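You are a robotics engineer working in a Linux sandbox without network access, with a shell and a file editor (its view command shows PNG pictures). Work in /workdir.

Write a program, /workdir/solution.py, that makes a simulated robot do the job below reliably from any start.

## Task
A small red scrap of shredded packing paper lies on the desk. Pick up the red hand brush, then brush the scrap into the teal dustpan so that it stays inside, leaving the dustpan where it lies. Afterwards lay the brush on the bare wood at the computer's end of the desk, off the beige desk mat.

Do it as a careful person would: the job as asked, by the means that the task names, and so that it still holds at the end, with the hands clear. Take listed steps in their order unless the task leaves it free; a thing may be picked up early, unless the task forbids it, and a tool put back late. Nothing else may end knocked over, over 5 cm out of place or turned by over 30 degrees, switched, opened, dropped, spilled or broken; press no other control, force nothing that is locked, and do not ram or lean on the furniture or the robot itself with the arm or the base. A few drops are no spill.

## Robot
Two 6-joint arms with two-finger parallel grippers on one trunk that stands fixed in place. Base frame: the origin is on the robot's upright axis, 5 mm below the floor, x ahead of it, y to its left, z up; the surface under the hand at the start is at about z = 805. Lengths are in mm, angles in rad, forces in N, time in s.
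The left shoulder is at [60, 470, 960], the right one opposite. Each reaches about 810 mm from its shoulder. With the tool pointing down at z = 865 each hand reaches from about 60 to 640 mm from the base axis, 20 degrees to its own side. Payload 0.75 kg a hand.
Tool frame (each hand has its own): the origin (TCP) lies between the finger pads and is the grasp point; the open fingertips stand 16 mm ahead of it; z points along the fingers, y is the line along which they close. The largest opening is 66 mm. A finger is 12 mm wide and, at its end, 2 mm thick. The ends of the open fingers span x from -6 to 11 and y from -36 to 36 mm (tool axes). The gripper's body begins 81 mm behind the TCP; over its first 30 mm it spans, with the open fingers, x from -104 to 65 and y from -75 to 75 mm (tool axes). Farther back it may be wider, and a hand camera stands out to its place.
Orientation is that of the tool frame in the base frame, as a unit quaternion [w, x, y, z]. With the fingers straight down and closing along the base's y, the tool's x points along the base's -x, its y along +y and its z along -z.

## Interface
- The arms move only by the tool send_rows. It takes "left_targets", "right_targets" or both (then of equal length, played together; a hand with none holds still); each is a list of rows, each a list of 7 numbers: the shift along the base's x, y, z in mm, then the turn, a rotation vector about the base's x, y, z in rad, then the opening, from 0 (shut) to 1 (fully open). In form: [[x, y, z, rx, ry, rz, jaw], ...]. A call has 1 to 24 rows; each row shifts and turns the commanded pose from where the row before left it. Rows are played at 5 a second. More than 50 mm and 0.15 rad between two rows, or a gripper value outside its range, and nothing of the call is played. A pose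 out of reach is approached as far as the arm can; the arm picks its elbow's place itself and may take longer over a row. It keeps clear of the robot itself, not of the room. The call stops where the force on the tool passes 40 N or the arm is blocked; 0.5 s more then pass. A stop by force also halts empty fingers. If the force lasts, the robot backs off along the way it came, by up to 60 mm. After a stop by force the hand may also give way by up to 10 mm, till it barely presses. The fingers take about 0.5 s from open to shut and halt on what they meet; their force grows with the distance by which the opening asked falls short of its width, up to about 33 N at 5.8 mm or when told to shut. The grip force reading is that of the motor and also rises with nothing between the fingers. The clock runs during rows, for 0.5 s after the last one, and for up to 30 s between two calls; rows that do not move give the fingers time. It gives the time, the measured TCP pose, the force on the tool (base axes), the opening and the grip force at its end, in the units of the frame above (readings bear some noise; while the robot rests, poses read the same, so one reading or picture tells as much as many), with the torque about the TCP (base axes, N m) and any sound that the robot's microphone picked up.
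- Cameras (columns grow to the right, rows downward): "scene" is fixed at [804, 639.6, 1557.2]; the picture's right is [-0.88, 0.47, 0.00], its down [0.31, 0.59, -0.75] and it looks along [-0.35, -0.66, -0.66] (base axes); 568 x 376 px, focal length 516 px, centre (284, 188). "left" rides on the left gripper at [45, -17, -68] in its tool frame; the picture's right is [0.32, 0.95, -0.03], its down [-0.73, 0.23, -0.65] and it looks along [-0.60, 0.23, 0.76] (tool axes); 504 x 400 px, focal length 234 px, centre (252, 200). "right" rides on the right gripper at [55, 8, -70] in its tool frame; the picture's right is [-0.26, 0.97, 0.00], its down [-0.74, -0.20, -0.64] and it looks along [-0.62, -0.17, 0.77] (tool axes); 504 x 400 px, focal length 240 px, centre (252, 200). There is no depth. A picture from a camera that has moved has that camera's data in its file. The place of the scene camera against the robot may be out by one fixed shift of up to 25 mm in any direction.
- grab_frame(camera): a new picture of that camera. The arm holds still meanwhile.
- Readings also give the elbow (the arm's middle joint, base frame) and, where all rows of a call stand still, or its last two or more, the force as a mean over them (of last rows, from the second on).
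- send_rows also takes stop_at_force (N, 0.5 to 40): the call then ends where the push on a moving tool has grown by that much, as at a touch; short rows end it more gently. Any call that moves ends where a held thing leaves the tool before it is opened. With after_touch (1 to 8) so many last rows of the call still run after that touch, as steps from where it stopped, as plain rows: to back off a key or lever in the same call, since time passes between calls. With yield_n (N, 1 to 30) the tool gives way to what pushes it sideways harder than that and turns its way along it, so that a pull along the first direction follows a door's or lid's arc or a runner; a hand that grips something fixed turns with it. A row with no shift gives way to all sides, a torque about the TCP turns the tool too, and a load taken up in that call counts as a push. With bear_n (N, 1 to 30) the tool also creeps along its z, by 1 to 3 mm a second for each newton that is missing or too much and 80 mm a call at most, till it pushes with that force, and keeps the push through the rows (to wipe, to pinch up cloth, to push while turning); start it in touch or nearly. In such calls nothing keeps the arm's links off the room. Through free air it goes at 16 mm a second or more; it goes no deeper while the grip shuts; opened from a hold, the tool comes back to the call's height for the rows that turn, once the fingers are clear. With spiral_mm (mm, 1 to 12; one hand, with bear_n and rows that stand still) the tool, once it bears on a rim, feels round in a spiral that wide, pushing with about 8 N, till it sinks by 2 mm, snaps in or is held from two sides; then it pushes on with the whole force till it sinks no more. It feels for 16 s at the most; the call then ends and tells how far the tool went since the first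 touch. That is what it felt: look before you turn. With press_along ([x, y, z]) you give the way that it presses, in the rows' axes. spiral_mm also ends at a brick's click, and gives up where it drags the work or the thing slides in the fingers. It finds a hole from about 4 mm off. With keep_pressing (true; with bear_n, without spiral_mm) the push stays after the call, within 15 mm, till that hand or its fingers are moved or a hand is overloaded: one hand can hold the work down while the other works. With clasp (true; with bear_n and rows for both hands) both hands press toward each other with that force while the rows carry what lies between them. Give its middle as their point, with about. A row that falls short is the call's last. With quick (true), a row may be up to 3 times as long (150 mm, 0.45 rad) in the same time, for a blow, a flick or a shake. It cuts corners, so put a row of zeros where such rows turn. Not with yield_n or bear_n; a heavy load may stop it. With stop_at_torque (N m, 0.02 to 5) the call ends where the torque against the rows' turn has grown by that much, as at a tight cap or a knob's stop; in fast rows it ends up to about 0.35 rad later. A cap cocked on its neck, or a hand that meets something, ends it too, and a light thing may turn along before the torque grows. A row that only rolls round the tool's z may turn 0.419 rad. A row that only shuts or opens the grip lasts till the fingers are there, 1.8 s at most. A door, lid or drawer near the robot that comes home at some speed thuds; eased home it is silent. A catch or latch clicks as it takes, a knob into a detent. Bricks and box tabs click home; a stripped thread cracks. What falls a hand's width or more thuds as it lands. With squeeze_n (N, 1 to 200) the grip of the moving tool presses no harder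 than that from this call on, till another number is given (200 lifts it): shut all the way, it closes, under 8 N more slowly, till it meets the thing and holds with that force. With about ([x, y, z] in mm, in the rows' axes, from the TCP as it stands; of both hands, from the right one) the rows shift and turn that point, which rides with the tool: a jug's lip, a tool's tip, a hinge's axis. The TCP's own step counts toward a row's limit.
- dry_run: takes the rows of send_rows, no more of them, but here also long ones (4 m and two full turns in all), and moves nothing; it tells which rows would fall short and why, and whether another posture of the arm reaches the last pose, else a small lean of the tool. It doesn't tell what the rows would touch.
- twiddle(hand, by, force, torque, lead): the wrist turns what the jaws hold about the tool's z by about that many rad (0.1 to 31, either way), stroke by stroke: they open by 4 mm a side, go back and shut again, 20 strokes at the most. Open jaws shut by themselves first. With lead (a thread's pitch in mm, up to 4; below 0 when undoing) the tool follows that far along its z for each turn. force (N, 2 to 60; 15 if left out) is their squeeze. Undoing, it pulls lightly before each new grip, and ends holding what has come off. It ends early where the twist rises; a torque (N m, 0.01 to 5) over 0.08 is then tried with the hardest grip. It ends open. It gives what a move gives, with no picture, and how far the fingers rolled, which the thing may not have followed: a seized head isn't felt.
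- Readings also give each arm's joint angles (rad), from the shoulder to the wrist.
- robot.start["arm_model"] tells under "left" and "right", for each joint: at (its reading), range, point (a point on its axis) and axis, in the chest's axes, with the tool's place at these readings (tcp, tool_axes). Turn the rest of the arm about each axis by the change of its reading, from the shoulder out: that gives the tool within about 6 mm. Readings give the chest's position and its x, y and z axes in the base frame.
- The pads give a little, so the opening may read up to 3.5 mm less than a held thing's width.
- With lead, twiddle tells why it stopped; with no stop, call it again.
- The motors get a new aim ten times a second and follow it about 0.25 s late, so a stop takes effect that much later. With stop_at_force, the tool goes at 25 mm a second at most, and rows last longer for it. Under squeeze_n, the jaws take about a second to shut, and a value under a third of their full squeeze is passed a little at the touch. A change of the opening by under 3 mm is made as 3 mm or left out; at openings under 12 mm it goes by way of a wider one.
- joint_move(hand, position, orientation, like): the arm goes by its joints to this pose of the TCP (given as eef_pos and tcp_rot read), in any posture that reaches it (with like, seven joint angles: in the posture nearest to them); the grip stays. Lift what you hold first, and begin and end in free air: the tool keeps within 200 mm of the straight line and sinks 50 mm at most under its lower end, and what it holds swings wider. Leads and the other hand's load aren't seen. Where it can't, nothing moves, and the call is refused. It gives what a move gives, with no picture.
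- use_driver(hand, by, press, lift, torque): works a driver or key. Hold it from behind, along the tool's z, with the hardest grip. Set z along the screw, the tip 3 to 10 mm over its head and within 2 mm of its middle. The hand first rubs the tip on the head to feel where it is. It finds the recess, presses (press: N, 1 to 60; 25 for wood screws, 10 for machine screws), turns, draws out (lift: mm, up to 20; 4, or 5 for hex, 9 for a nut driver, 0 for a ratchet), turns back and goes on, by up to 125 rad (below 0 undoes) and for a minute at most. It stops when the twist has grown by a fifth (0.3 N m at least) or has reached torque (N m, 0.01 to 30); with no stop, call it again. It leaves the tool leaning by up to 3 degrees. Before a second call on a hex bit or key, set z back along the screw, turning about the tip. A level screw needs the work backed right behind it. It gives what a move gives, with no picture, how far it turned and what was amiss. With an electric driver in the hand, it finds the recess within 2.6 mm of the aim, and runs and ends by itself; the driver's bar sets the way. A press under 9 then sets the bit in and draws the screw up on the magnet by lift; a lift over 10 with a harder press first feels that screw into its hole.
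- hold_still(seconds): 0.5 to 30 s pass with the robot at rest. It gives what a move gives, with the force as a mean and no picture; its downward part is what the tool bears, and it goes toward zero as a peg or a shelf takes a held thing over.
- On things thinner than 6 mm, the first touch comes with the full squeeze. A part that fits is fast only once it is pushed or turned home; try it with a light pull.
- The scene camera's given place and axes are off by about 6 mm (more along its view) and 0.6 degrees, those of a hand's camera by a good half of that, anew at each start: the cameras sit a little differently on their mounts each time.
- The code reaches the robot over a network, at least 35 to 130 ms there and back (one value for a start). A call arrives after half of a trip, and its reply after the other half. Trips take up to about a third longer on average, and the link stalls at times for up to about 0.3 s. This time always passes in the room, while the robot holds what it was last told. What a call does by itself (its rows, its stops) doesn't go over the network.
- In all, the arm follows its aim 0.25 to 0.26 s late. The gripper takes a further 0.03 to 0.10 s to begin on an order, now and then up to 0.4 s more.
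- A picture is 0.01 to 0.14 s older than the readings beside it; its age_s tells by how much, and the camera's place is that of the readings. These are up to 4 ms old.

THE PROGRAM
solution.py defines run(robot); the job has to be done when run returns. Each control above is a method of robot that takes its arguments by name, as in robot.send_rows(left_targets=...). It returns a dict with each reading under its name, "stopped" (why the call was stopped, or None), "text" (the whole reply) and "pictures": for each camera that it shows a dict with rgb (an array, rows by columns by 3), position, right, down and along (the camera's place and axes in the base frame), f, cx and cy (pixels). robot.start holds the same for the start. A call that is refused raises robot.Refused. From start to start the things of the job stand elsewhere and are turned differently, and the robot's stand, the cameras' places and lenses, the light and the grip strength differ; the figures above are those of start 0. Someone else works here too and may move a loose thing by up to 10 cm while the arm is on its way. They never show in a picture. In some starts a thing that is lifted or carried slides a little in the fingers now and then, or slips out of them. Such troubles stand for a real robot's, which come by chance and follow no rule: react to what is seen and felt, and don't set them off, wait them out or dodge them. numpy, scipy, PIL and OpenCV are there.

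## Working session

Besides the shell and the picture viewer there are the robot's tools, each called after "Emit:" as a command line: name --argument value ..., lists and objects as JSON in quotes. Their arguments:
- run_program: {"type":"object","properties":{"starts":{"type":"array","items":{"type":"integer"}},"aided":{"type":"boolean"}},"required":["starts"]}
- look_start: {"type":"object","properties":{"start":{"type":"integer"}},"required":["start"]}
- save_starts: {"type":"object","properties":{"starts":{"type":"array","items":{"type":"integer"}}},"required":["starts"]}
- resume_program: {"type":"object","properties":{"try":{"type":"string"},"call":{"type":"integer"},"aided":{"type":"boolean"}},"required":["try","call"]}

Start 0 reads:
t: 0.0
left_eef_pos: [330.9, 125.9, 1019.1]
left_tcp_rot: [-0.004, 0.001, 1.0, 0.005]
left_contact_force: [1.4, -1.2, 1.1]
left_wrist_torque: [0.02, 0.0, 0.03]
left_grip_width: 65.9
left_finger_force: 0.1
left_joint angles: [0.904, 0.283, 0.0, 1.33, 0.0, 1.543, 0.901]
left_elbow: [146.9, 358.9, 1231.0]
right_eef_pos: [324.2, -143.0, 1019.4]
right_tcp_rot: [-0.004, 0.0, 1.0, -0.005]
right_contact_force: [-0.4, -1.0, -0.4]
right_wrist_torque: [0.04, 0.03, 0.01]
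right_grip_width: 65.9
right_finger_force: 0.0
right_joint angles: [0.89, 0.22, 0.0, 1.419, 0.002, 1.517, 0.89]
right_elbow: [137.9, -374.1, 1239.8]
chest position: [0.0, -0.1, 960.1]
chest axes: [[1.0, 0.0, 0.0], [0.0, 1.0, 0.0], [0.0, 0.0, 1.0]]
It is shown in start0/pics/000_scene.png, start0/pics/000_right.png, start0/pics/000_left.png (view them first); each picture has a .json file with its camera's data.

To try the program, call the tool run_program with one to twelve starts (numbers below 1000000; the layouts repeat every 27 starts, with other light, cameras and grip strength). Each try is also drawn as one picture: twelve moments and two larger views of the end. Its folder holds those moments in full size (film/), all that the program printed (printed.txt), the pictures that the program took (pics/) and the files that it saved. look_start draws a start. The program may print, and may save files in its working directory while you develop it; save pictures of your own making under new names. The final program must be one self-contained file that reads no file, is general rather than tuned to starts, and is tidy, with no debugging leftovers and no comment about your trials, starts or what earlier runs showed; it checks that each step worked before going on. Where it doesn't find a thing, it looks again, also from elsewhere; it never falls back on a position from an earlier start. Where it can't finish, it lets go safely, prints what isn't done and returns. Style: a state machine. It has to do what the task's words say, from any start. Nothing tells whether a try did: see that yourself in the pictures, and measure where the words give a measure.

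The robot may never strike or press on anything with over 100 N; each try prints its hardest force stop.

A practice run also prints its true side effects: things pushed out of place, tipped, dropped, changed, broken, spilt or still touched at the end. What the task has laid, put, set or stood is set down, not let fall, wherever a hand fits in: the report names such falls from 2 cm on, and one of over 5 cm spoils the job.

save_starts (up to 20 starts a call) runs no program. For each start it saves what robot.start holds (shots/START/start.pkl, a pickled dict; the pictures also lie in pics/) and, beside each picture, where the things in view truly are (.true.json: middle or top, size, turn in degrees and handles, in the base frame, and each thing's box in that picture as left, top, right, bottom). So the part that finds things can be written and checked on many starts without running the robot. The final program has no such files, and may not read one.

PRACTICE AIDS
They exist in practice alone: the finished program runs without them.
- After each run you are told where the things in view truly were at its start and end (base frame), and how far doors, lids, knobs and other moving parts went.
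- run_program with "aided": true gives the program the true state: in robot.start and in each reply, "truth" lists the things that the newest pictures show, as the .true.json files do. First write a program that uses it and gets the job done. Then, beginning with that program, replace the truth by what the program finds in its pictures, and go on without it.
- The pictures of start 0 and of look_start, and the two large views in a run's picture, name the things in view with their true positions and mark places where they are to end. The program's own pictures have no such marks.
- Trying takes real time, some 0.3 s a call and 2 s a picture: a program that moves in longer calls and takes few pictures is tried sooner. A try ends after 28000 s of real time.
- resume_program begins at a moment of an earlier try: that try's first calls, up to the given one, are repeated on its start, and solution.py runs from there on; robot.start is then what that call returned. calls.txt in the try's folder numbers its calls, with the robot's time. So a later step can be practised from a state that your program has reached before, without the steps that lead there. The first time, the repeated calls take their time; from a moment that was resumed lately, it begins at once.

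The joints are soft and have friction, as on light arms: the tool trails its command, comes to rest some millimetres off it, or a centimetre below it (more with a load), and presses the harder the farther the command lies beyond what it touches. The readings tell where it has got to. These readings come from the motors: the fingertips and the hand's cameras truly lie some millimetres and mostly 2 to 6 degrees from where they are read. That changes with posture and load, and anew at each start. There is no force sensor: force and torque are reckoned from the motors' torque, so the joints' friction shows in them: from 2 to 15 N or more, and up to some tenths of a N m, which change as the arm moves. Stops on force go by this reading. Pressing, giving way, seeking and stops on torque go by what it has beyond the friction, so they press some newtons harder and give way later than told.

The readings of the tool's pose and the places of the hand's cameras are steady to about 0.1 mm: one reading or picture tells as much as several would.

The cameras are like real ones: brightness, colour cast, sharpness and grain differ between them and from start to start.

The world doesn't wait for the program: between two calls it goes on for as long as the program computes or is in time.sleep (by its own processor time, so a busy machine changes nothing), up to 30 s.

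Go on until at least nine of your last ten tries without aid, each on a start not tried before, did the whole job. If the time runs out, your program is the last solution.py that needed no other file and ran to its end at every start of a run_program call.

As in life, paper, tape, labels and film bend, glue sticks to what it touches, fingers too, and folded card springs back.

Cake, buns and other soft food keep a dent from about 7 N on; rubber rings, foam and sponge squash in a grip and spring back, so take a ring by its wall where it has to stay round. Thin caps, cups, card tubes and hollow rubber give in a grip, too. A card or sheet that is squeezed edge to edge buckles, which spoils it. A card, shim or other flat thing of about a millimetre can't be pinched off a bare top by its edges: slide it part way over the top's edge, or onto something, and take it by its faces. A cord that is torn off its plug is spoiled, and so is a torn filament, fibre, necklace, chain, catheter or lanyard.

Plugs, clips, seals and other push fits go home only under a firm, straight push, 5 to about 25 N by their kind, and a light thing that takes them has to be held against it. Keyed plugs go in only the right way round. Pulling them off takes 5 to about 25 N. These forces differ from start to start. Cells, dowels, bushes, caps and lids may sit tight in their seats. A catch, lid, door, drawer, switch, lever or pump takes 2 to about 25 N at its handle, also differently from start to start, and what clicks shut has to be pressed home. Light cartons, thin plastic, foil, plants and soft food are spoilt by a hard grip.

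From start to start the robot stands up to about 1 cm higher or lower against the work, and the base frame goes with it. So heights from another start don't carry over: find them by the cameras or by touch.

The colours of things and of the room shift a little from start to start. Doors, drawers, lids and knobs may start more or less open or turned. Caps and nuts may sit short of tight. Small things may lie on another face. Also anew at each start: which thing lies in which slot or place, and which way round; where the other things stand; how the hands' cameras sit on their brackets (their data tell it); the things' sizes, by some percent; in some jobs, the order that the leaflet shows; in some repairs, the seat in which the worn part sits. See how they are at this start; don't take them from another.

```bash
cd /workdir; ls -laR . | head -50; for f in start0/pics/*.json; do echo $f; cat $f; echo; done; nproc; free -g; python3 -V
```

```text
.:
total 16
drwxr-xr-x  4 agent agent 4096 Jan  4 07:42 .
drwxr-xr-x 22 root  root  4096 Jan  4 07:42 ..
drwxr-xr-x  2 agent agent 4096 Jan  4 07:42 pics
drwxr-xr-x  3 agent agent 4096 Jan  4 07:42 start0

./pics:
total 8
drwxr-xr-x 2 agent agent 4096 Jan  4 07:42 .
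drwxr-xr-x 4 agent agent 4096 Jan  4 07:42 ..

./start0:
total 12
drwxr-xr-x 3 agent agent 4096 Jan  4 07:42 .
drwxr-xr-x 4 agent agent 4096 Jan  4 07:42 ..
drwxr-xr-x 2 agent agent 4096 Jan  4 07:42 pics

./start0/pics:
total 928
drwxr-xr-x 2 agent agent   4096 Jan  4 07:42 .
drwxr-xr-x 3 agent agent   4096 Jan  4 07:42 ..
-rw-r--r-- 1 agent agent    195 Jan  1  1970 000_left.json
-rw-r--r-- 1 agent agent 233778 Jan  1  1970 000_left.png
-rw-r--r-- 1 agent agent    199 Jan  1  1970 000_right.json
-rw-r--r-- 1 agent agent 328648 Jan  1  1970 000_right.png
-rw-r--r-- 1 agent agent    195 Jan  1  1970 000_scene.json
-rw-r--r-- 1 agent agent 359876 Jan  1  1970 000_scene.png
start0/pics/000_left.json
{"position": [287.0, 108.8, 1086.6], "right": [-0.3205, 0.9464, 0.0422], "down": [0.7344, 0.2201, 0.642], "along": [0.5983, 0.2367, -0.7655], "f": 233.7, "cx": 252.0, "cy": 200.0, "age_s": 0.055}
start0/pics/000_right.json
{"position": [269.9, -135.2, 1089.5], "right": [0.2611, 0.9653, -0.0103], "down": [0.7447, -0.1946, 0.6382], "along": [0.6141, -0.1743, -0.7698], "f": 240.5, "cx": 252.0, "cy": 200.0, "age_s": 0.043}
start0/pics/000_scene.json
{"position": [804.0, 639.6, 1557.2], "right": [-0.8849, 0.4659, 0.0], "down": [0.3082, 0.5853, -0.7499], "along": [-0.3494, -0.6636, -0.6615], "f": 516.5, "cx": 284.0, "cy": 188.0, "age_s": 0.04}
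2
               total        used        free      shared  buff/cache   available
Mem:               3           0           3           0           0           3
Swap:              0           0           0
Python 3.13.15
```

View /workdir/start0/pics/000_scene.png

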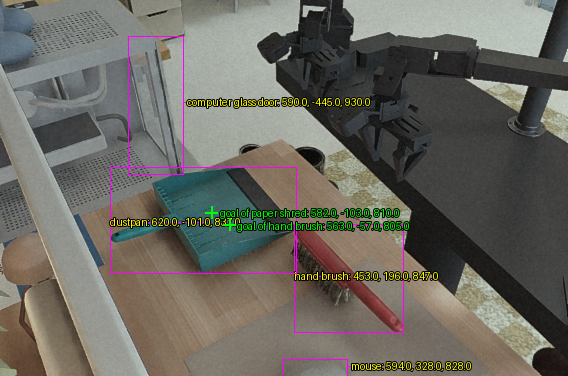

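View /workdir/start0/pics/000_right.png

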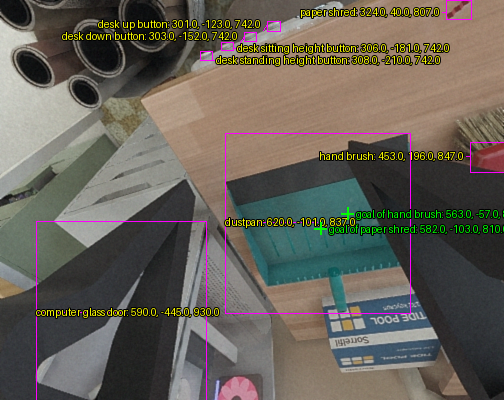

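View /workdir/start0/pics/000_left.png

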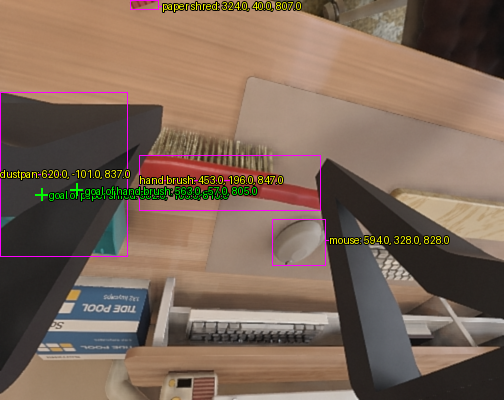

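Emit:
save_starts --starts '[0,1,2,3,4,5,6,7,8,9,10,11,12,13,14,15,16,17,18,19]'

```text
shots/0: start.pkl, pics/000_scene.true.json, pics/000_right.true.json, pics/000_left.true.json
shots/1: start.pkl, pics/000_scene.true.json, pics/000_right.true.json, pics/000_left.true.json
shots/2: start.pkl, pics/000_scene.true.json, pics/000_right.true.json, pics/000_left.true.json
shots/3: start.pkl, pics/000_scene.true.json, pics/000_right.true.json, pics/000_left.true.json
shots/4: start.pkl, pics/000_scene.true.json, pics/000_right.true.json, pics/000_left.true.json
shots/5: start.pkl, pics/000_scene.true.json, pics/000_right.true.json, pics/000_left.true.json
shots/6: start.pkl, pics/000_scene.true.json, pics/000_right.true.json, pics/000_left.true.json
shots/7: start.pkl, pics/000_scene.true.json, pics/000_right.true.json, pics/000_left.true.json
shots/8: start.pkl, pics/000_scene.true.json, pics/000_right.true.json, pics/000_left.true.json
shots/9: start.pkl, pics/000_scene.true.json, pics/000_right.true.json, pics/000_left.true.json
shots/10: start.pkl, pics/000_scene.true.json, pics/000_right.true.json, pics/000_left.true.json
shots/11: start.pkl, pics/000_scene.true.json, pics/000_right.true.json, pics/000_left.true.json
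shots/12: start.pkl, pics/000_scene.true.json, pics/000_right.true.json, pics/000_left.true.json
shots/13: start.pkl, pics/000_scene.true.json, pics/000_right.true.json, pics/000_left.true.json
shots/14: start.pkl, pics/000_scene.true.json, pics/000_right.true.json, pics/000_left.true.json
shots/15: start.pkl, pics/000_scene.true.json, pics/000_right.true.json, pics/000_left.true.json
shots/16: start.pkl, pics/000_scene.true.json, pics/000_right.true.json, pics/000_left.true.json
shots/17: start.pkl, pics/000_scene.true.json, pics/000_right.true.json, pics/000_left.true.json
shots/18: start.pkl, pics/000_scene.true.json, pics/000_right.true.json, pics/000_left.true.json
shots/19: start.pkl, pics/000_scene.true.json, pics/000_right.true.json, pics/000_left.true.json
```

Emit:
save_starts --starts '[20,21,22,23,24,25,26,27,28,29,30,31,32,33,34,35,36,37,38,39]'

```text
shots/20: start.pkl, pics/000_scene.true.json, pics/000_right.true.json, pics/000_left.true.json
shots/21: start.pkl, pics/000_scene.true.json, pics/000_right.true.json, pics/000_left.true.json
shots/22: start.pkl, pics/000_scene.true.json, pics/000_right.true.json, pics/000_left.true.json
shots/23: start.pkl, pics/000_scene.true.json, pics/000_right.true.json, pics/000_left.true.json
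shots/24: start.pkl, pics/000_scene.true.json, pics/000_right.true.json, pics/000_left.true.json
shots/25: start.pkl, pics/000_scene.true.json, pics/000_right.true.json, pics/000_left.true.json
shots/26: start.pkl, pics/000_scene.true.json, pics/000_right.true.json, pics/000_left.true.json
shots/27: start.pkl, pics/000_scene.true.json, pics/000_right.true.json, pics/000_left.true.json
shots/28: start.pkl, pics/000_scene.true.json, pics/000_right.true.json, pics/000_left.true.json
shots/29: start.pkl, pics/000_scene.true.json, pics/000_right.true.json, pics/000_left.true.json
shots/30: start.pkl, pics/000_scene.true.json, pics/000_right.true.json, pics/000_left.true.json
shots/31: start.pkl, pics/000_scene.true.json, pics/000_right.true.json, pics/000_left.true.json
shots/32: start.pkl, pics/000_scene.true.json, pics/000_right.true.json, pics/000_left.true.json
shots/33: start.pkl, pics/000_scene.true.json, pics/000_right.true.json, pics/000_left.true.json
shots/34: start.pkl, pics/000_scene.true.json, pics/000_right.true.json, pics/000_left.true.json
shots/35: start.pkl, pics/000_scene.true.json, pics/000_right.true.json, pics/000_left.true.json
shots/36: start.pkl, pics/000_scene.true.json, pics/000_right.true.json, pics/000_left.true.json
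shots/37: start.pkl, pics/000_scene.true.json, pics/000_right.true.json, pics/000_left.true.json
shots/38: start.pkl, pics/000_scene.true.json, pics/000_right.true.json, pics/000_left.true.json
shots/39: start.pkl, pics/000_scene.true.json, pics/000_right.true.json, pics/000_left.true.json
```

Emit:
look_start --start 1

```text
t: 0.0
left_eef_pos: [262.2, 123.8, 1075.6]
left_tcp_rot: [-0.004, 0.001, 1.0, 0.004]
left_contact_force: [0.1, 0.0, 0.2]
left_wrist_torque: [-0.02, -0.04, 0.03]
left_grip_width: 66.0
left_finger_force: 0.0
left_joint angles: [1.042, 0.154, 0.0, 1.325, 0.002, 1.677, 1.04]
left_elbow: [113.1, 380.1, 1247.1]
right_eef_pos: [277.2, -85.0, 1065.5]
right_tcp_rot: [-0.004, -0.001, 1.0, -0.005]
right_contact_force: [-0.7, -0.1, -0.6]
right_wrist_torque: [0.02, 0.07, -0.02]
right_grip_width: 66.0
right_finger_force: 0.0
right_joint angles: [1.056, 0.305, 0.0, 1.141, 0.002, 1.709, 1.054]
right_elbow: [131.8, -342.0, 1228.1]
chest position: [0.0, 0.0, 960.0]
chest axes: [[1.0, 0.0, 0.0], [0.0, 1.0, 0.0], [0.0, 0.0, 1.0]]
pictures: runs/003_start1/pics/000_scene.png, runs/003_start1/pics/000_right.png, runs/003_start1/pics/000_left.png
```

```bash
cd /workdir; for f in shots/0/pics/*.true.json; do echo $f; cat $f; echo; done; python3 -c "
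import pickle
d=pickle.load(open('shots/0/start.pkl','rb'))
for k,v in d.items():
    if k=='pictures':
        for c,p in v.items():
            print(c,{a:(b if a!='rgb' else b.shape) for a,b in p.items()})
    else: print(k,repr(v))
"; pip list 2>/dev/null
```

```text
shots/0/pics/000_left.true.json
{"time_s": 0.0, "things": [{"name": "hand brush", "centre": [453.0, 196.0, 847.0], "size": [284.0, 36.0, 78.0], "yaw": -85.0, "tilt": 0, "foot_top_z": [808.0, 886.0], "handles": [[446.0, 280.0, 871.0]], "box": [139, 155, 320, 210]}, {"name": "paper shred", "centre": [324.0, 40.0, 807.0], "size": [25.0, 5.0, 3.0], "yaw": 122.0, "tilt": 0, "foot_top_z": [805.0, 808.0], "box": [130, 0, 158, 9]}, {"name": "dustpan", "top": [582.0, -103.0, 810.0], "size": [143.0, 202.0], "yaw": -177.0}, {"name": "standing desk right end", "top": [563.0, -57.0, 805.0], "size": [340.0, 440.0], "yaw": -85.0}, {"name": "desk down button", "centre": [303.0, -152.0, 742.0], "handles": [[301.0, -152.0, 742.0]], "moves": "slides", "axis": [1.0, 0.08, 0.0], "now": -0.0, "shut_open": [0.0, 2.0]}, {"name": "desk up button", "centre": [301.0, -123.0, 742.0], "handles": [[298.0, -123.0, 742.0]], "moves": "slides", "axis": [1.0, 0.08, 0.0], "now": -0.0, "shut_open": [0.0, 2.0]}, {"name": "desk sitting height button", "centre": [306.0, -181.0, 742.0], "handles": [[303.0, -181.0, 742.0]], "moves": "slides", "axis": [1.0, 0.08, 0.0], "now": -0.0, "shut_open": [0.0, 2.0]}, {"name": "desk standing height button", "centre": [308.0, -210.0, 742.0], "handles": [[305.0, -210.0, 742.0]], "moves": "slides", "axis": [1.0, 0.08, 0.0], "now": -0.0, "shut_open": [0.0, 2.0]}, {"name": "dustpan", "centre": [620.0, -101.0, 837.0], "size": [343.0, 245.0, 64.0], "yaw": -177.0, "tilt": 0, "foot_top_z": [805.0, 869.0], "handles":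 [[738.0, -95.0, 854.0]], "box": [0, 92, 127, 256]}, {"name": "mouse", "centre": [594.0, 328.0, 828.0], "size": [93.0, 119.0, 40.0], "yaw": -97.0, "tilt": 0, "foot_top_z": [808.0, 848.0], "box": [272, 219, 325, 265]}, {"name": "computer glass door", "centre": [590.0, -445.0, 930.0], "handles": [[585.0, -556.0, 930.0]], "moves": "turns", "axis": [0.0, 0.0, -1.0], "pivot": [580.0, -324.0, 905.0], "now": 0.0, "shut_open": [0.0, 100.0]}]}
shots/0/pics/000_right.true.json
{"time_s": 0.0, "things": [{"name": "hand brush", "centre": [453.0, 196.0, 847.0], "size": [284.0, 36.0, 78.0], "yaw": -85.0, "tilt": 0, "foot_top_z": [808.0, 886.0], "handles": [[446.0, 280.0, 871.0]], "box": [470, 142, 504, 172]}, {"name": "paper shred", "centre": [324.0, 40.0, 807.0], "size": [25.0, 5.0, 3.0], "yaw": 122.0, "tilt": 0, "foot_top_z": [805.0, 808.0], "box": [446, 0, 471, 19]}, {"name": "dustpan", "top": [582.0, -103.0, 810.0], "size": [143.0, 202.0], "yaw": -177.0}, {"name": "standing desk right end", "top": [563.0, -57.0, 805.0], "size": [340.0, 440.0], "yaw": -85.0}, {"name": "desk down button", "centre": [303.0, -152.0, 742.0], "handles": [[301.0, -152.0, 742.0]], "moves": "slides", "axis": [1.0, 0.08, 0.0], "now": -0.0, "shut_open": [0.0, 2.0], "box": [244, 32, 256, 41]}, {"name": "desk up button", "centre": [301.0, -123.0, 742.0], "handles": [[298.0, -123.0, 742.0]], "moves": "slides", "axis": [1.0, 0.08, 0.0], "now": -0.0, "shut_open": [0.0, 2.0], "box": [267, 21, 280, 31]}, {"name": "desk sitting height button", "centre": [306.0, -181.0, 742.0], "handles": [[303.0, -181.0, 742.0]], "moves": "slides", "axis": [1.0, 0.08, 0.0], "now": -0.0, "shut_open": [0.0, 2.0], "box": [221, 42, 233, 50]}, {"name": "desk standing height button", "centre": [308.0, -210.0, 742.0], "handles": [[305.0, -210.0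, 742.0]], "moves": "slides", "axis": [1.0, 0.08, 0.0], "now": -0.0, "shut_open": [0.0, 2.0], "box": [200, 51, 212, 60]}, {"name": "dustpan", "centre": [620.0, -101.0, 837.0], "size": [343.0, 245.0, 64.0], "yaw": -177.0, "tilt": 0, "foot_top_z": [805.0, 869.0], "handles": [[738.0, -95.0, 854.0]], "box": [225, 133, 410, 313]}, {"name": "mouse", "centre": [594.0, 328.0, 828.0], "size": [93.0, 119.0, 40.0], "yaw": -97.0, "tilt": 0, "foot_top_z": [808.0, 848.0]}, {"name": "computer glass door", "centre": [590.0, -445.0, 930.0], "handles": [[585.0, -556.0, 930.0]], "moves": "turns", "axis": [0.0, 0.0, -1.0], "pivot": [580.0, -324.0, 905.0], "now": 0.0, "shut_open": [0.0, 100.0], "box": [36, 221, 206, 400]}]}
shots/0/pics/000_scene.true.json
{"time_s": 0.0, "things": [{"name": "hand brush", "centre": [453.0, 196.0, 847.0], "size": [284.0, 36.0, 78.0], "yaw": -85.0, "tilt": 0, "foot_top_z": [808.0, 886.0], "handles": [[446.0, 280.0, 871.0]], "box": [294, 224, 403, 332]}, {"name": "paper shred", "centre": [324.0, 40.0, 807.0], "size": [25.0, 5.0, 3.0], "yaw": 122.0, "tilt": 0, "foot_top_z": [805.0, 808.0]}, {"name": "dustpan", "top": [582.0, -103.0, 810.0], "size": [143.0, 202.0], "yaw": -177.0}, {"name": "standing desk right end", "top": [563.0, -57.0, 805.0], "size": [340.0, 440.0], "yaw": -85.0}, {"name": "desk down button", "centre": [303.0, -152.0, 742.0], "handles": [[301.0, -152.0, 742.0]], "moves": "slides", "axis": [1.0, 0.08, 0.0], "now": -0.0, "shut_open": [0.0, 2.0]}, {"name": "desk up button", "centre": [301.0, -123.0, 742.0], "handles": [[298.0, -123.0, 742.0]], "moves": "slides", "axis": [1.0, 0.08, 0.0], "now": -0.0, "shut_open": [0.0, 2.0]}, {"name": "desk sitting height button", "centre": [306.0, -181.0, 742.0], "handles": [[303.0, -181.0, 742.0]], "moves": "slides",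 "axis": [1.0, 0.08, 0.0], "now": -0.0, "shut_open": [0.0, 2.0]}, {"name": "desk standing height button", "centre": [308.0, -210.0, 742.0], "handles": [[305.0, -210.0, 742.0]], "moves": "slides", "axis": [1.0, 0.08, 0.0], "now": -0.0, "shut_open": [0.0, 2.0]}, {"name": "dustpan", "centre": [620.0, -101.0, 837.0], "size": [343.0, 245.0, 64.0], "yaw": -177.0, "tilt": 0, "foot_top_z": [805.0, 869.0], "handles": [[738.0, -95.0, 854.0]], "box": [110, 167, 296, 273]}, {"name": "mouse", "centre": [594.0, 328.0, 828.0], "size": [93.0, 119.0, 40.0], "yaw": -97.0, "tilt": 0, "foot_top_z": [808.0, 848.0], "box": [282, 359, 347, 376]}, {"name": "computer glass door", "centre": [590.0, -445.0, 930.0], "handles": [[585.0, -556.0, 930.0]], "moves": "turns", "axis": [0.0, 0.0, -1.0], "pivot": [580.0, -324.0, 905.0], "now": 0.0, "shut_open": [0.0, 100.0], "box": [128, 36, 183, 174]}]}
stopped None
text 't: 0.0\nleft_eef_pos: [330.9, 125.9, 1019.1]\nleft_tcp_rot: [-0.004, 0.001, 1.0, 0.005]\nleft_contact_force: [1.4, -1.2, 1.1]\nleft_wrist_torque: [0.02, 0.0, 0.03]\nleft_grip_width: 65.9\nleft_finger_force: 0.1\nleft_joint angles: [0.904, 0.283, 0.0, 1.33, 0.0, 1.543, 0.901]\nleft_elbow: [146.9, 358.9, 1231.0]\nright_eef_pos: [324.2, -143.0, 1019.4]\nright_tcp_rot: [-0.004, 0.0, 1.0, -0.005]\nright_contact_force: [-0.4, -1.0, -0.4]\nright_wrist_torque: [0.04, 0.03, 0.01]\nright_grip_width: 65.9\nright_finger_force: 0.0\nright_joint angles: [0.89, 0.22, 0.0, 1.419, 0.002, 1.517, 0.89]\nright_elbow: [137.9, -374.1, 1239.8]\nchest position: [0.0, -0.1, 960.1]\nchest axes: [[1.0, 0.0, 0.0], [0.0, 1.0, 0.0], [0.0, 0.0, 1.0]]'
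t 0.0
left_eef_pos [330.9, 125.9, 1019.1]
left_tcp_rot [-0.004, 0.001, 1.0, 0.005]
left_contact_force [1.4, -1.2, 1.1]
left_wrist_torque [0.02, 0.0, 0.03]
left_grip_width 65.9
left_finger_force 0.1
left_joint angles [0.904, 0.283, 0.0, 1.33, 0.0, 1.543, 0.901]
left_elbow [146.9, 358.9, 1231.0]
right_eef_pos [324.2, -143.0, 1019.4]
right_tcp_rot [-0.004, 0.0, 1.0, -0.005]
right_contact_force [-0.4, -1.0, -0.4]
right_wrist_torque [0.04, 0.03, 0.01]
right_grip_width 65.9
right_finger_force 0.0
right_joint angles [0.89, 0.22, 0.0, 1.419, 0.002, 1.517, 0.89]
right_elbow [137.9, -374.1, 1239.8]
chest position [0.0, -0.1, 960.1]
chest axes [[1.0, 0.0, 0.0], [0.0, 1.0, 0.0], [0.0, 0.0, 1.0]]
scene {'position': array([ 804. ,  639.6, 1557.2]), 'right': array([-0.8849,  0.4659,  0.    ]), 'down': array([ 0.3082,  0.5853, -0.7499]), 'along': array([-0.3494, -0.6636, -0.6615]), 'f': 516.5, 'cx': 284.0, 'cy': 188.0, 'age_s': 0.04, 'rgb': (376, 568, 3)}
right {'position': array([ 269.9, -135.2, 1089.5]), 'right': array([ 0.2611,  0.9653, -0.0103]), 'down': array([ 0.7447, -0.1946,  0.6382]), 'along': array([ 0.6141, -0.1743, -0.7698]), 'f': 240.5, 'cx': 252.0, 'cy': 200.0, 'age_s': 0.043, 'rgb': (400, 504, 3)}
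left {'position': array([ 287. ,  108.8, 1086.6]), 'right': array([-0.3205,  0.9464,  0.0422]), 'down': array([0.7344, 0.2201, 0.642 ]), 'along': array([ 0.5983,  0.2367, -0.7655]), 'f': 233.7, 'cx': 252.0, 'cy': 200.0, 'age_s': 0.055, 'rgb': (400, 504, 3)}
arm_model {'left': {'at': [0.90408, 0.28309, 0.0, 1.32942, -0.00017, 1.54305, 0.90129], 'range': [[-3.05433, 3.05433], [-1.81514, 1.22173], [0.0, 0.0], [0.03491, 3.10669], [-3.05433, 3.05433], [-1.8326, 2.19911], [-3.05433, 3.05433]], 'point': [[60.0, 470.0, -48.0], [60.0, 470.0, 0.0], [60.0, 470.0, 0.0], [147.2, 359.2, 271.4], [270.8, 202.2, 263.1], [332.6, 123.7, 258.9], [331.7, 124.8, 154.2]], 'axis': [[0.0, 0.0, -1.0], [0.7858, 0.6184, 0.0], [0.0, 0.0, 0.0], [0.7858, 0.6184, 0.0], [-0.6179, 0.7851, 0.0417], [0.7858, 0.6184, 0.0002], [0.0084, -0.0111, 0.9999]], 'slides': [False, False, False, False, False, False, False], 'tcp': [331.0, 125.9, 59.2], 'tool_axes': [[-1.0, 0.002, 0.0076], [0.0021, 0.9999, 0.0111], [-0.0076, 0.0111, -0.9999]]}, 'right': {'at': [0.89082, 0.22078, 0.0, 1.41878, 0.00122, 1.51617, 0.89029], 'range': [[-3.05433, 3.05433], [-1.81514, 1.22173], [0.0, 0.0], [0.03491, 3.10669], [-3.05433, 3.05433], [-1.8326, 2.19911], [-3.05433, 3.05433]], 'point': [[60.0, -470.0, -48.1], [60.0, -470.0, 0.0], [60.0, -470.0, 0.0], [137.8, -373.7, 279.7], [263.3, -218.6, 265.9], [326.0, -141.0, 259.1], [325.0, -142.1, 154.4]], 'axis': [[0.0, 0.0, 1.0], [-0.7776, 0.6287, 0.0], [0.0, 0.0, 0.0], [-0.7776, 0.6287, 0.0], [0.6272, 0.7758, -0.0687], [-0.7776, 0.6288, 0.0013], [-0.0098, -0.0102, -0.9999]], 'slides': [False, False, False, False, False, False, False], 'tcp': [324.1, -143.0, 59.4], 'tool_axes': [[-1.0, 0.0004, 0.009], [0.0003, 0.9999, -0.0102], [-0.009, -0.0102, -0.9999]]}}
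```

```bash
cd /workdir; mkdir -p dev; cat > dev/mont.py <<'E'
import sys
from PIL import Image, ImageDraw
def mont(files,out,cols=3,scale=1.0,labels=None):
    ims=[Image.open(f).convert('RGB') if isinstance(f,str) else Image.fromarray(f) for f in files]
    w=int(max(i.width for i in ims)*scale);h=int(max(i.height for i in ims)*scale)
    rows=(len(ims)+cols-1)//cols
    M=Image.new('RGB',(w*cols,h*rows))
    for k,i in enumerate(ims):
        i=i.resize((int(i.width*scale),int(i.height*scale)),Image.LANCZOS)
        l=labels[k] if labels else (files[k][-40:] if isinstance(files[k],str) else str(k))
        d=ImageDraw.Draw(i);d.rectangle([0,0,6*len(str(l))+4,12],fill='black');d.text((2,0),str(l),fill='yellow')
        M.paste(i,((k%cols)*w,(k//cols)*h))
    M.save(out)
if __name__=='__main__':
    mont(sys.argv[4:],sys.argv[1],int(sys.argv[2]),float(sys.argv[3]))
E
python3 dev/mont.py dev/m1.png 3 1 $(for i in 1 2 3 4 5 6 7 8 9 10 11 12; do echo shots/$i/pics/000_scene.png; done)
python3 - <<'E'
import json,pickle
for s in range(40):
    T={}
    for c in ['scene','left','right']:
        j=json.load(open(f'shots/{s}/pics/000_{c}.true.json'))
        if s==0 and c=='scene':print(type(j))
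        break
    break
E
```

```text
<class 'dict'>
```

View /workdir/dev/m1.png

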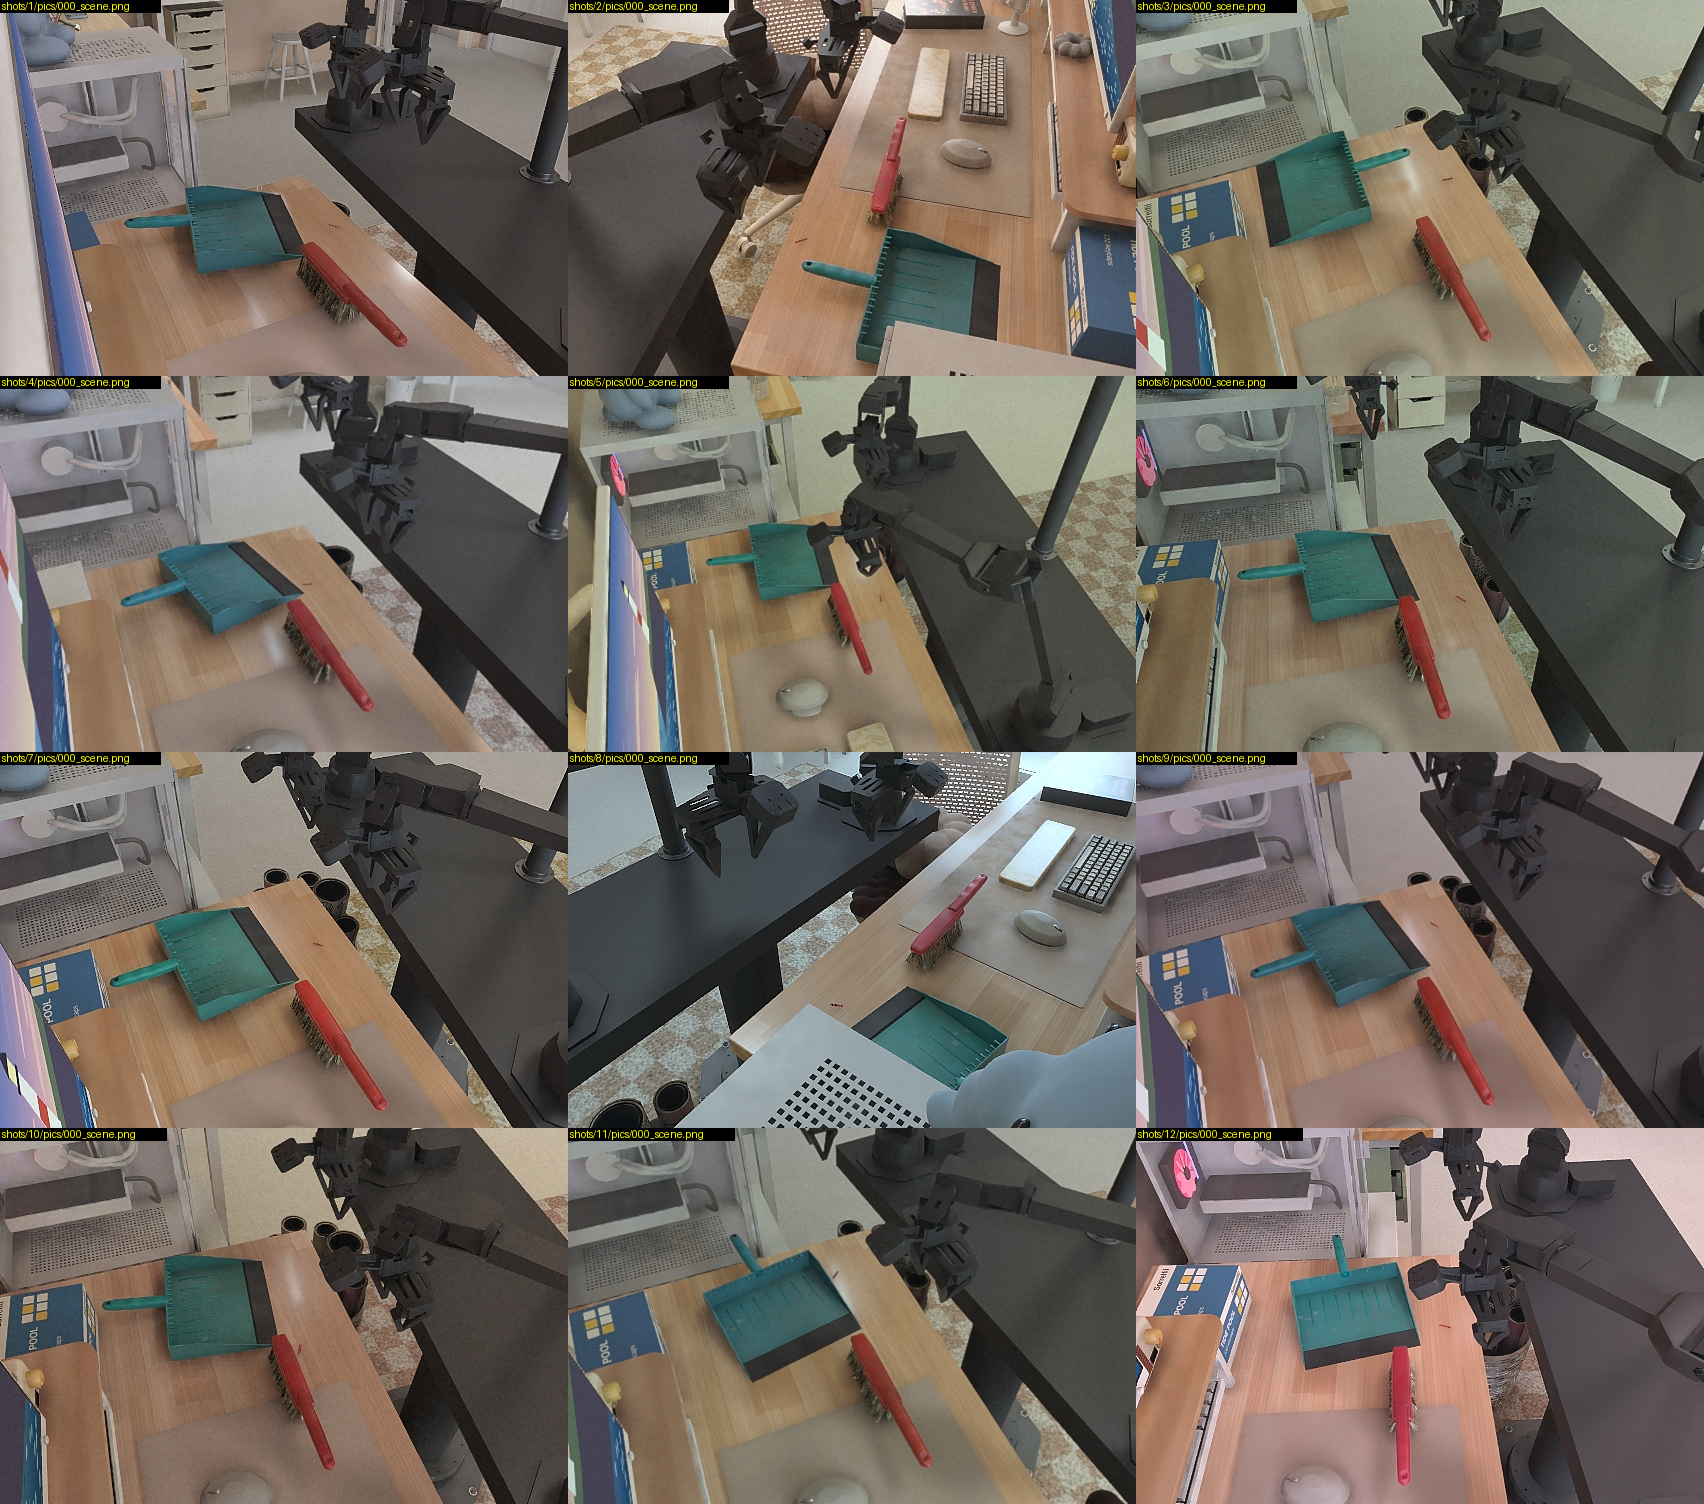

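```bash
cd /workdir; python3 dev/mont.py dev/m2.png 3 1 $(for i in 13 14 15 16 17 18 19 20 21 22 23 24 25 26 27; do echo shots/$i/pics/000_scene.png; done)
cat > dev/truth.py <<'E'
import json,pickle
import numpy as np
def truth(s):
    T={}
    for c in ['scene','left','right']:
        j=json.load(open(f'/workdir/shots/{s}/pics/000_{c}.true.json'))
        for t in j['things']:
            n=t['name']+('_top' if 'top' in t else '')
            T.setdefault(n,dict(t))
            if 'box' in t: T[n]['box_'+c]=t['box']
    return T
def start(s): return pickle.load(open(f'/workdir/shots/{s}/start.pkl','rb'))
if __name__=='__main__':
  names=set()
  import os
  for s in sorted(map(int,os.listdir('/workdir/shots'))):
    T=truth(s);d=start(s);names|=set(T)
    f=lambda t:(t.get('centre',t.get('top')),t['size'],t['yaw'])
    print(s,'B',*f(T['hand brush']),T['hand brush']['tilt'],'S',*f(T['paper shred']),'P',*f(T['dustpan_top']),'D',*f(T['standing desk right end_top']))
  print(names)
E
python3 dev/truth.py | sed 's/\.0//g'
```

```text
0 B [453, 196, 847] [284, 36, 78] -85 0 S [324, 40, 807] [25, 5, 3] 122 P [582, -103, 810] [143, 202] -177 D [563, -57, 805] [340, 440] -85
1 B [414, 236, 844] [284, 36, 78] -84 0 S [320, -16, 804] [26, 5, 3] -54 P [525, -73, 807] [143, 202] 174 D [530, -14, 802] [340, 440] -84
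2 B [471, 200, 837] [284, 36, 78] -90 0 S [333, -1, 796] [25, 5, 3] 36 P [574, -95, 800] [143, 202] -1 D [559, -61, 795] [340, 440] -90
3 B [458, 174, 845] [284, 36, 78] -91 0 S [339, -84, 804] [25, 5, 3] -8 P [609, -170, 808] [143, 202] -5 D [543, -88, 803] [340, 440] -91
4 B [455, 198, 840] [284, 36, 78] -88 0 S [384, -47, 800] [23, 5, 3] 165 P [560, -106, 803] [143, 202] -166 D [552, -60, 798] [340, 440] -88
5 B [386, 140, 849] [284, 36, 78] -88 0 S [275, 32, 809] [25, 5, 3] 80 P [497, -163, 812] [143, 202] 179 D [484, -118, 807] [340, 440] -88
6 B [412, 121, 843] [284, 36, 78] -93 0 S [281, -44, 802] [25, 5, 3] 121 P [496, -185, 806] [143, 202] -179 D [487, -145, 801] [340, 440] -93
7 B [415, 287, 835] [284, 36, 78] -83 0 S [344, 23, 795] [23, 5, 3] 141 P [565, 2, 799] [143, 202] -171 D [534, 38, 793] [340, 440] -83
8 B [465, 195, 848] [284, 36, 78] -87 0 S [413, -109, 807] [23, 5, 3] -151 P [602, -123, 811] [143, 202] 173 D [566, -61, 806] [340, 440] -87
9 B [435, 225, 847] [284, 36, 78] -89 0 S [338, -97, 807] [24, 5, 3] 121 P [541, -85, 810] [143, 202] -171 D [527, -35, 805] [340, 440] -89
10 B [460, 175, 841] [284, 36, 78] -86 0 S [427, 36, 801] [24, 5, 3] -113 P [589, -111, 805] [143, 202] 177 D [569, -79, 800] [340, 440] -86
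11 B [450, 162, 840] [284, 36, 78] -95 0 S [380, -189, 800] [24, 5, 3] 37 P [532, -151, 804] [143, 202] 95 D [517, -106, 798] [340, 440] -95
12 B [467, 182, 835] [284, 36, 78] -92 0 S [362, -53, 795] [26, 5, 3] -23 P [561, -115, 798] [143, 202] 100 D [548, -82, 793] [340, 440] -92
13 B [449, 126, 832] [284, 36, 78] -95 0 S [325, -43, 792] [24, 5, 3] -66 P [543, -228, 795] [143, 202] -10 D [517, -142, 790] [340, 440] -95
14 B [438, 182, 833] [284, 36, 78] -91 0 S [334, -159, 793] [25, 5, 3] -13 P [566, -127, 797] [143, 202] 160 D [522, -80, 792] [340, 440] -91
15 B [417, 192, 839] [284, 36, 78] -83 0 S [354, -172, 799] [25, 5, 3] -19 P [522, -122, 803] [143, 202] -173 D [536, -57, 798] [340, 440] -83
16 B [416, 133, 847] [284, 36, 78] -93 0 S [329, 21, 807] [23, 5, 3] 57 P [541, -218, 811] [143, 202] 0 D [493, -132, 806] [340, 440] -93
17 B [466, 203, 845] [284, 36, 78] -92 0 S [391, 21, 804] [23, 5, 3] -96 P [564, -108, 808] [143, 202] 166 D [545, -61, 803] [340, 440] -92
18 B [392, 261, 832] [284, 36, 78] -85 0 S [377, -82, 792] [25, 5, 3] -127 P [533, -37, 795] [143, 202] -161 D [504, 9, 790] [340, 440] -85
19 B [418, 144, 839] [284, 36, 78] -95 0 S [282, -150, 799] [25, 5, 3] -43 P [494, -204, 802] [143, 202] -2 D [485, -123, 797] [340, 440] -95
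20 B [463, 200, 842] [284, 36, 78] -89 0 S [349, -14, 801] [23, 5, 3] 175 P [534, -111, 805] [143, 202] 180 D [560, -58, 800] [340, 440] -89
21 B [448, 173, 841] [284, 36, 78] -88 0 S [324, -22, 801] [25, 5, 3] -139 P [533, -164, 805] [143, 202] 169 D [548, -84, 799] [340, 440] -88
22 B [434, 158, 836] [284, 36, 78] -91 0 S [335, -135, 796] [26, 5, 3] -175 P [498, -128, 799] [143, 202] 102 D [518, -105, 794] [340, 440] -91
23 B [442, 166, 840] [284, 36, 78] -93 0 S [322, 22, 799] [23, 5, 3] 75 P [546, -173, 803] [143, 202] -21 D [520, -98, 798] [340, 440] -93
24 B [450, 258, 838] [284, 36, 78] -88 0 S [407, 94, 797] [24, 5, 3] -122 P [575, -52, 801] [143, 202] -2 D [550, 2, 796] [340, 440] -88
25 B [417, 163, 847] [284, 36, 78] -90 0 S [323, -169, 807] [25, 5, 3] -1 P [587, -173, 810] [143, 202] 0 D [506, -98, 805] [340, 440] -90
26 B [411, 207, 847] [284, 36, 78] -90 0 S [318, -135, 806] [24, 5, 3] -120 P [480, -123, 810] [143, 202] 178 D [501, -53, 805] [340, 440] -90
27 B [453, 196, 847] [284, 36, 78] -85 0 S [324, 40, 807] [25, 5, 3] 122 P [582, -103, 810] [143, 202] -177 D [563, -57, 805] [340, 440] -85
28 B [414, 236, 844] [284, 36, 78] -84 0 S [320, -16, 804] [26, 5, 3] -54 P [525, -73, 807] [143, 202] 174 D [530, -14, 802] [340, 440] -84
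29 B [471, 200, 837] [284, 36, 78] -90 0 S [333, -1, 796] [25, 5, 3] 36 P [574, -95, 800] [143, 202] -1 D [559, -61, 795] [340, 440] -90
30 B [458, 174, 845] [284, 36, 78] -91 0 S [339, -84, 804] [25, 5, 3] -8 P [609, -170, 808] [143, 202] -5 D [543, -88, 803] [340, 440] -91
31 B [454, 198, 840] [284, 36, 78] -88 0 S [384, -47, 800] [23, 5, 3] 165 P [560, -106, 803] [143, 202] -165 D [552, -60, 798] [340, 440] -88
32 B [386, 140, 849] [284, 36, 78] -88 0 S [275, 32, 809] [25, 5, 3] 80 P [497, -163, 812] [143, 202] 179 D [484, -118, 807] [340, 440] -88Traceback (most recent call last):
  File "/workdir/dev/truth.py", line 19, in <module>
    print(s,'B',*f(T['hand brush']),T['hand brush']['tilt'],'S',*f(T['paper shred']),'P',*f(T['dustpan_top']),'D',*f(T['standing desk right end_top']))
                                                                   ~^^^^^^^^^^^^^^^
KeyError: 'paper shred'
```

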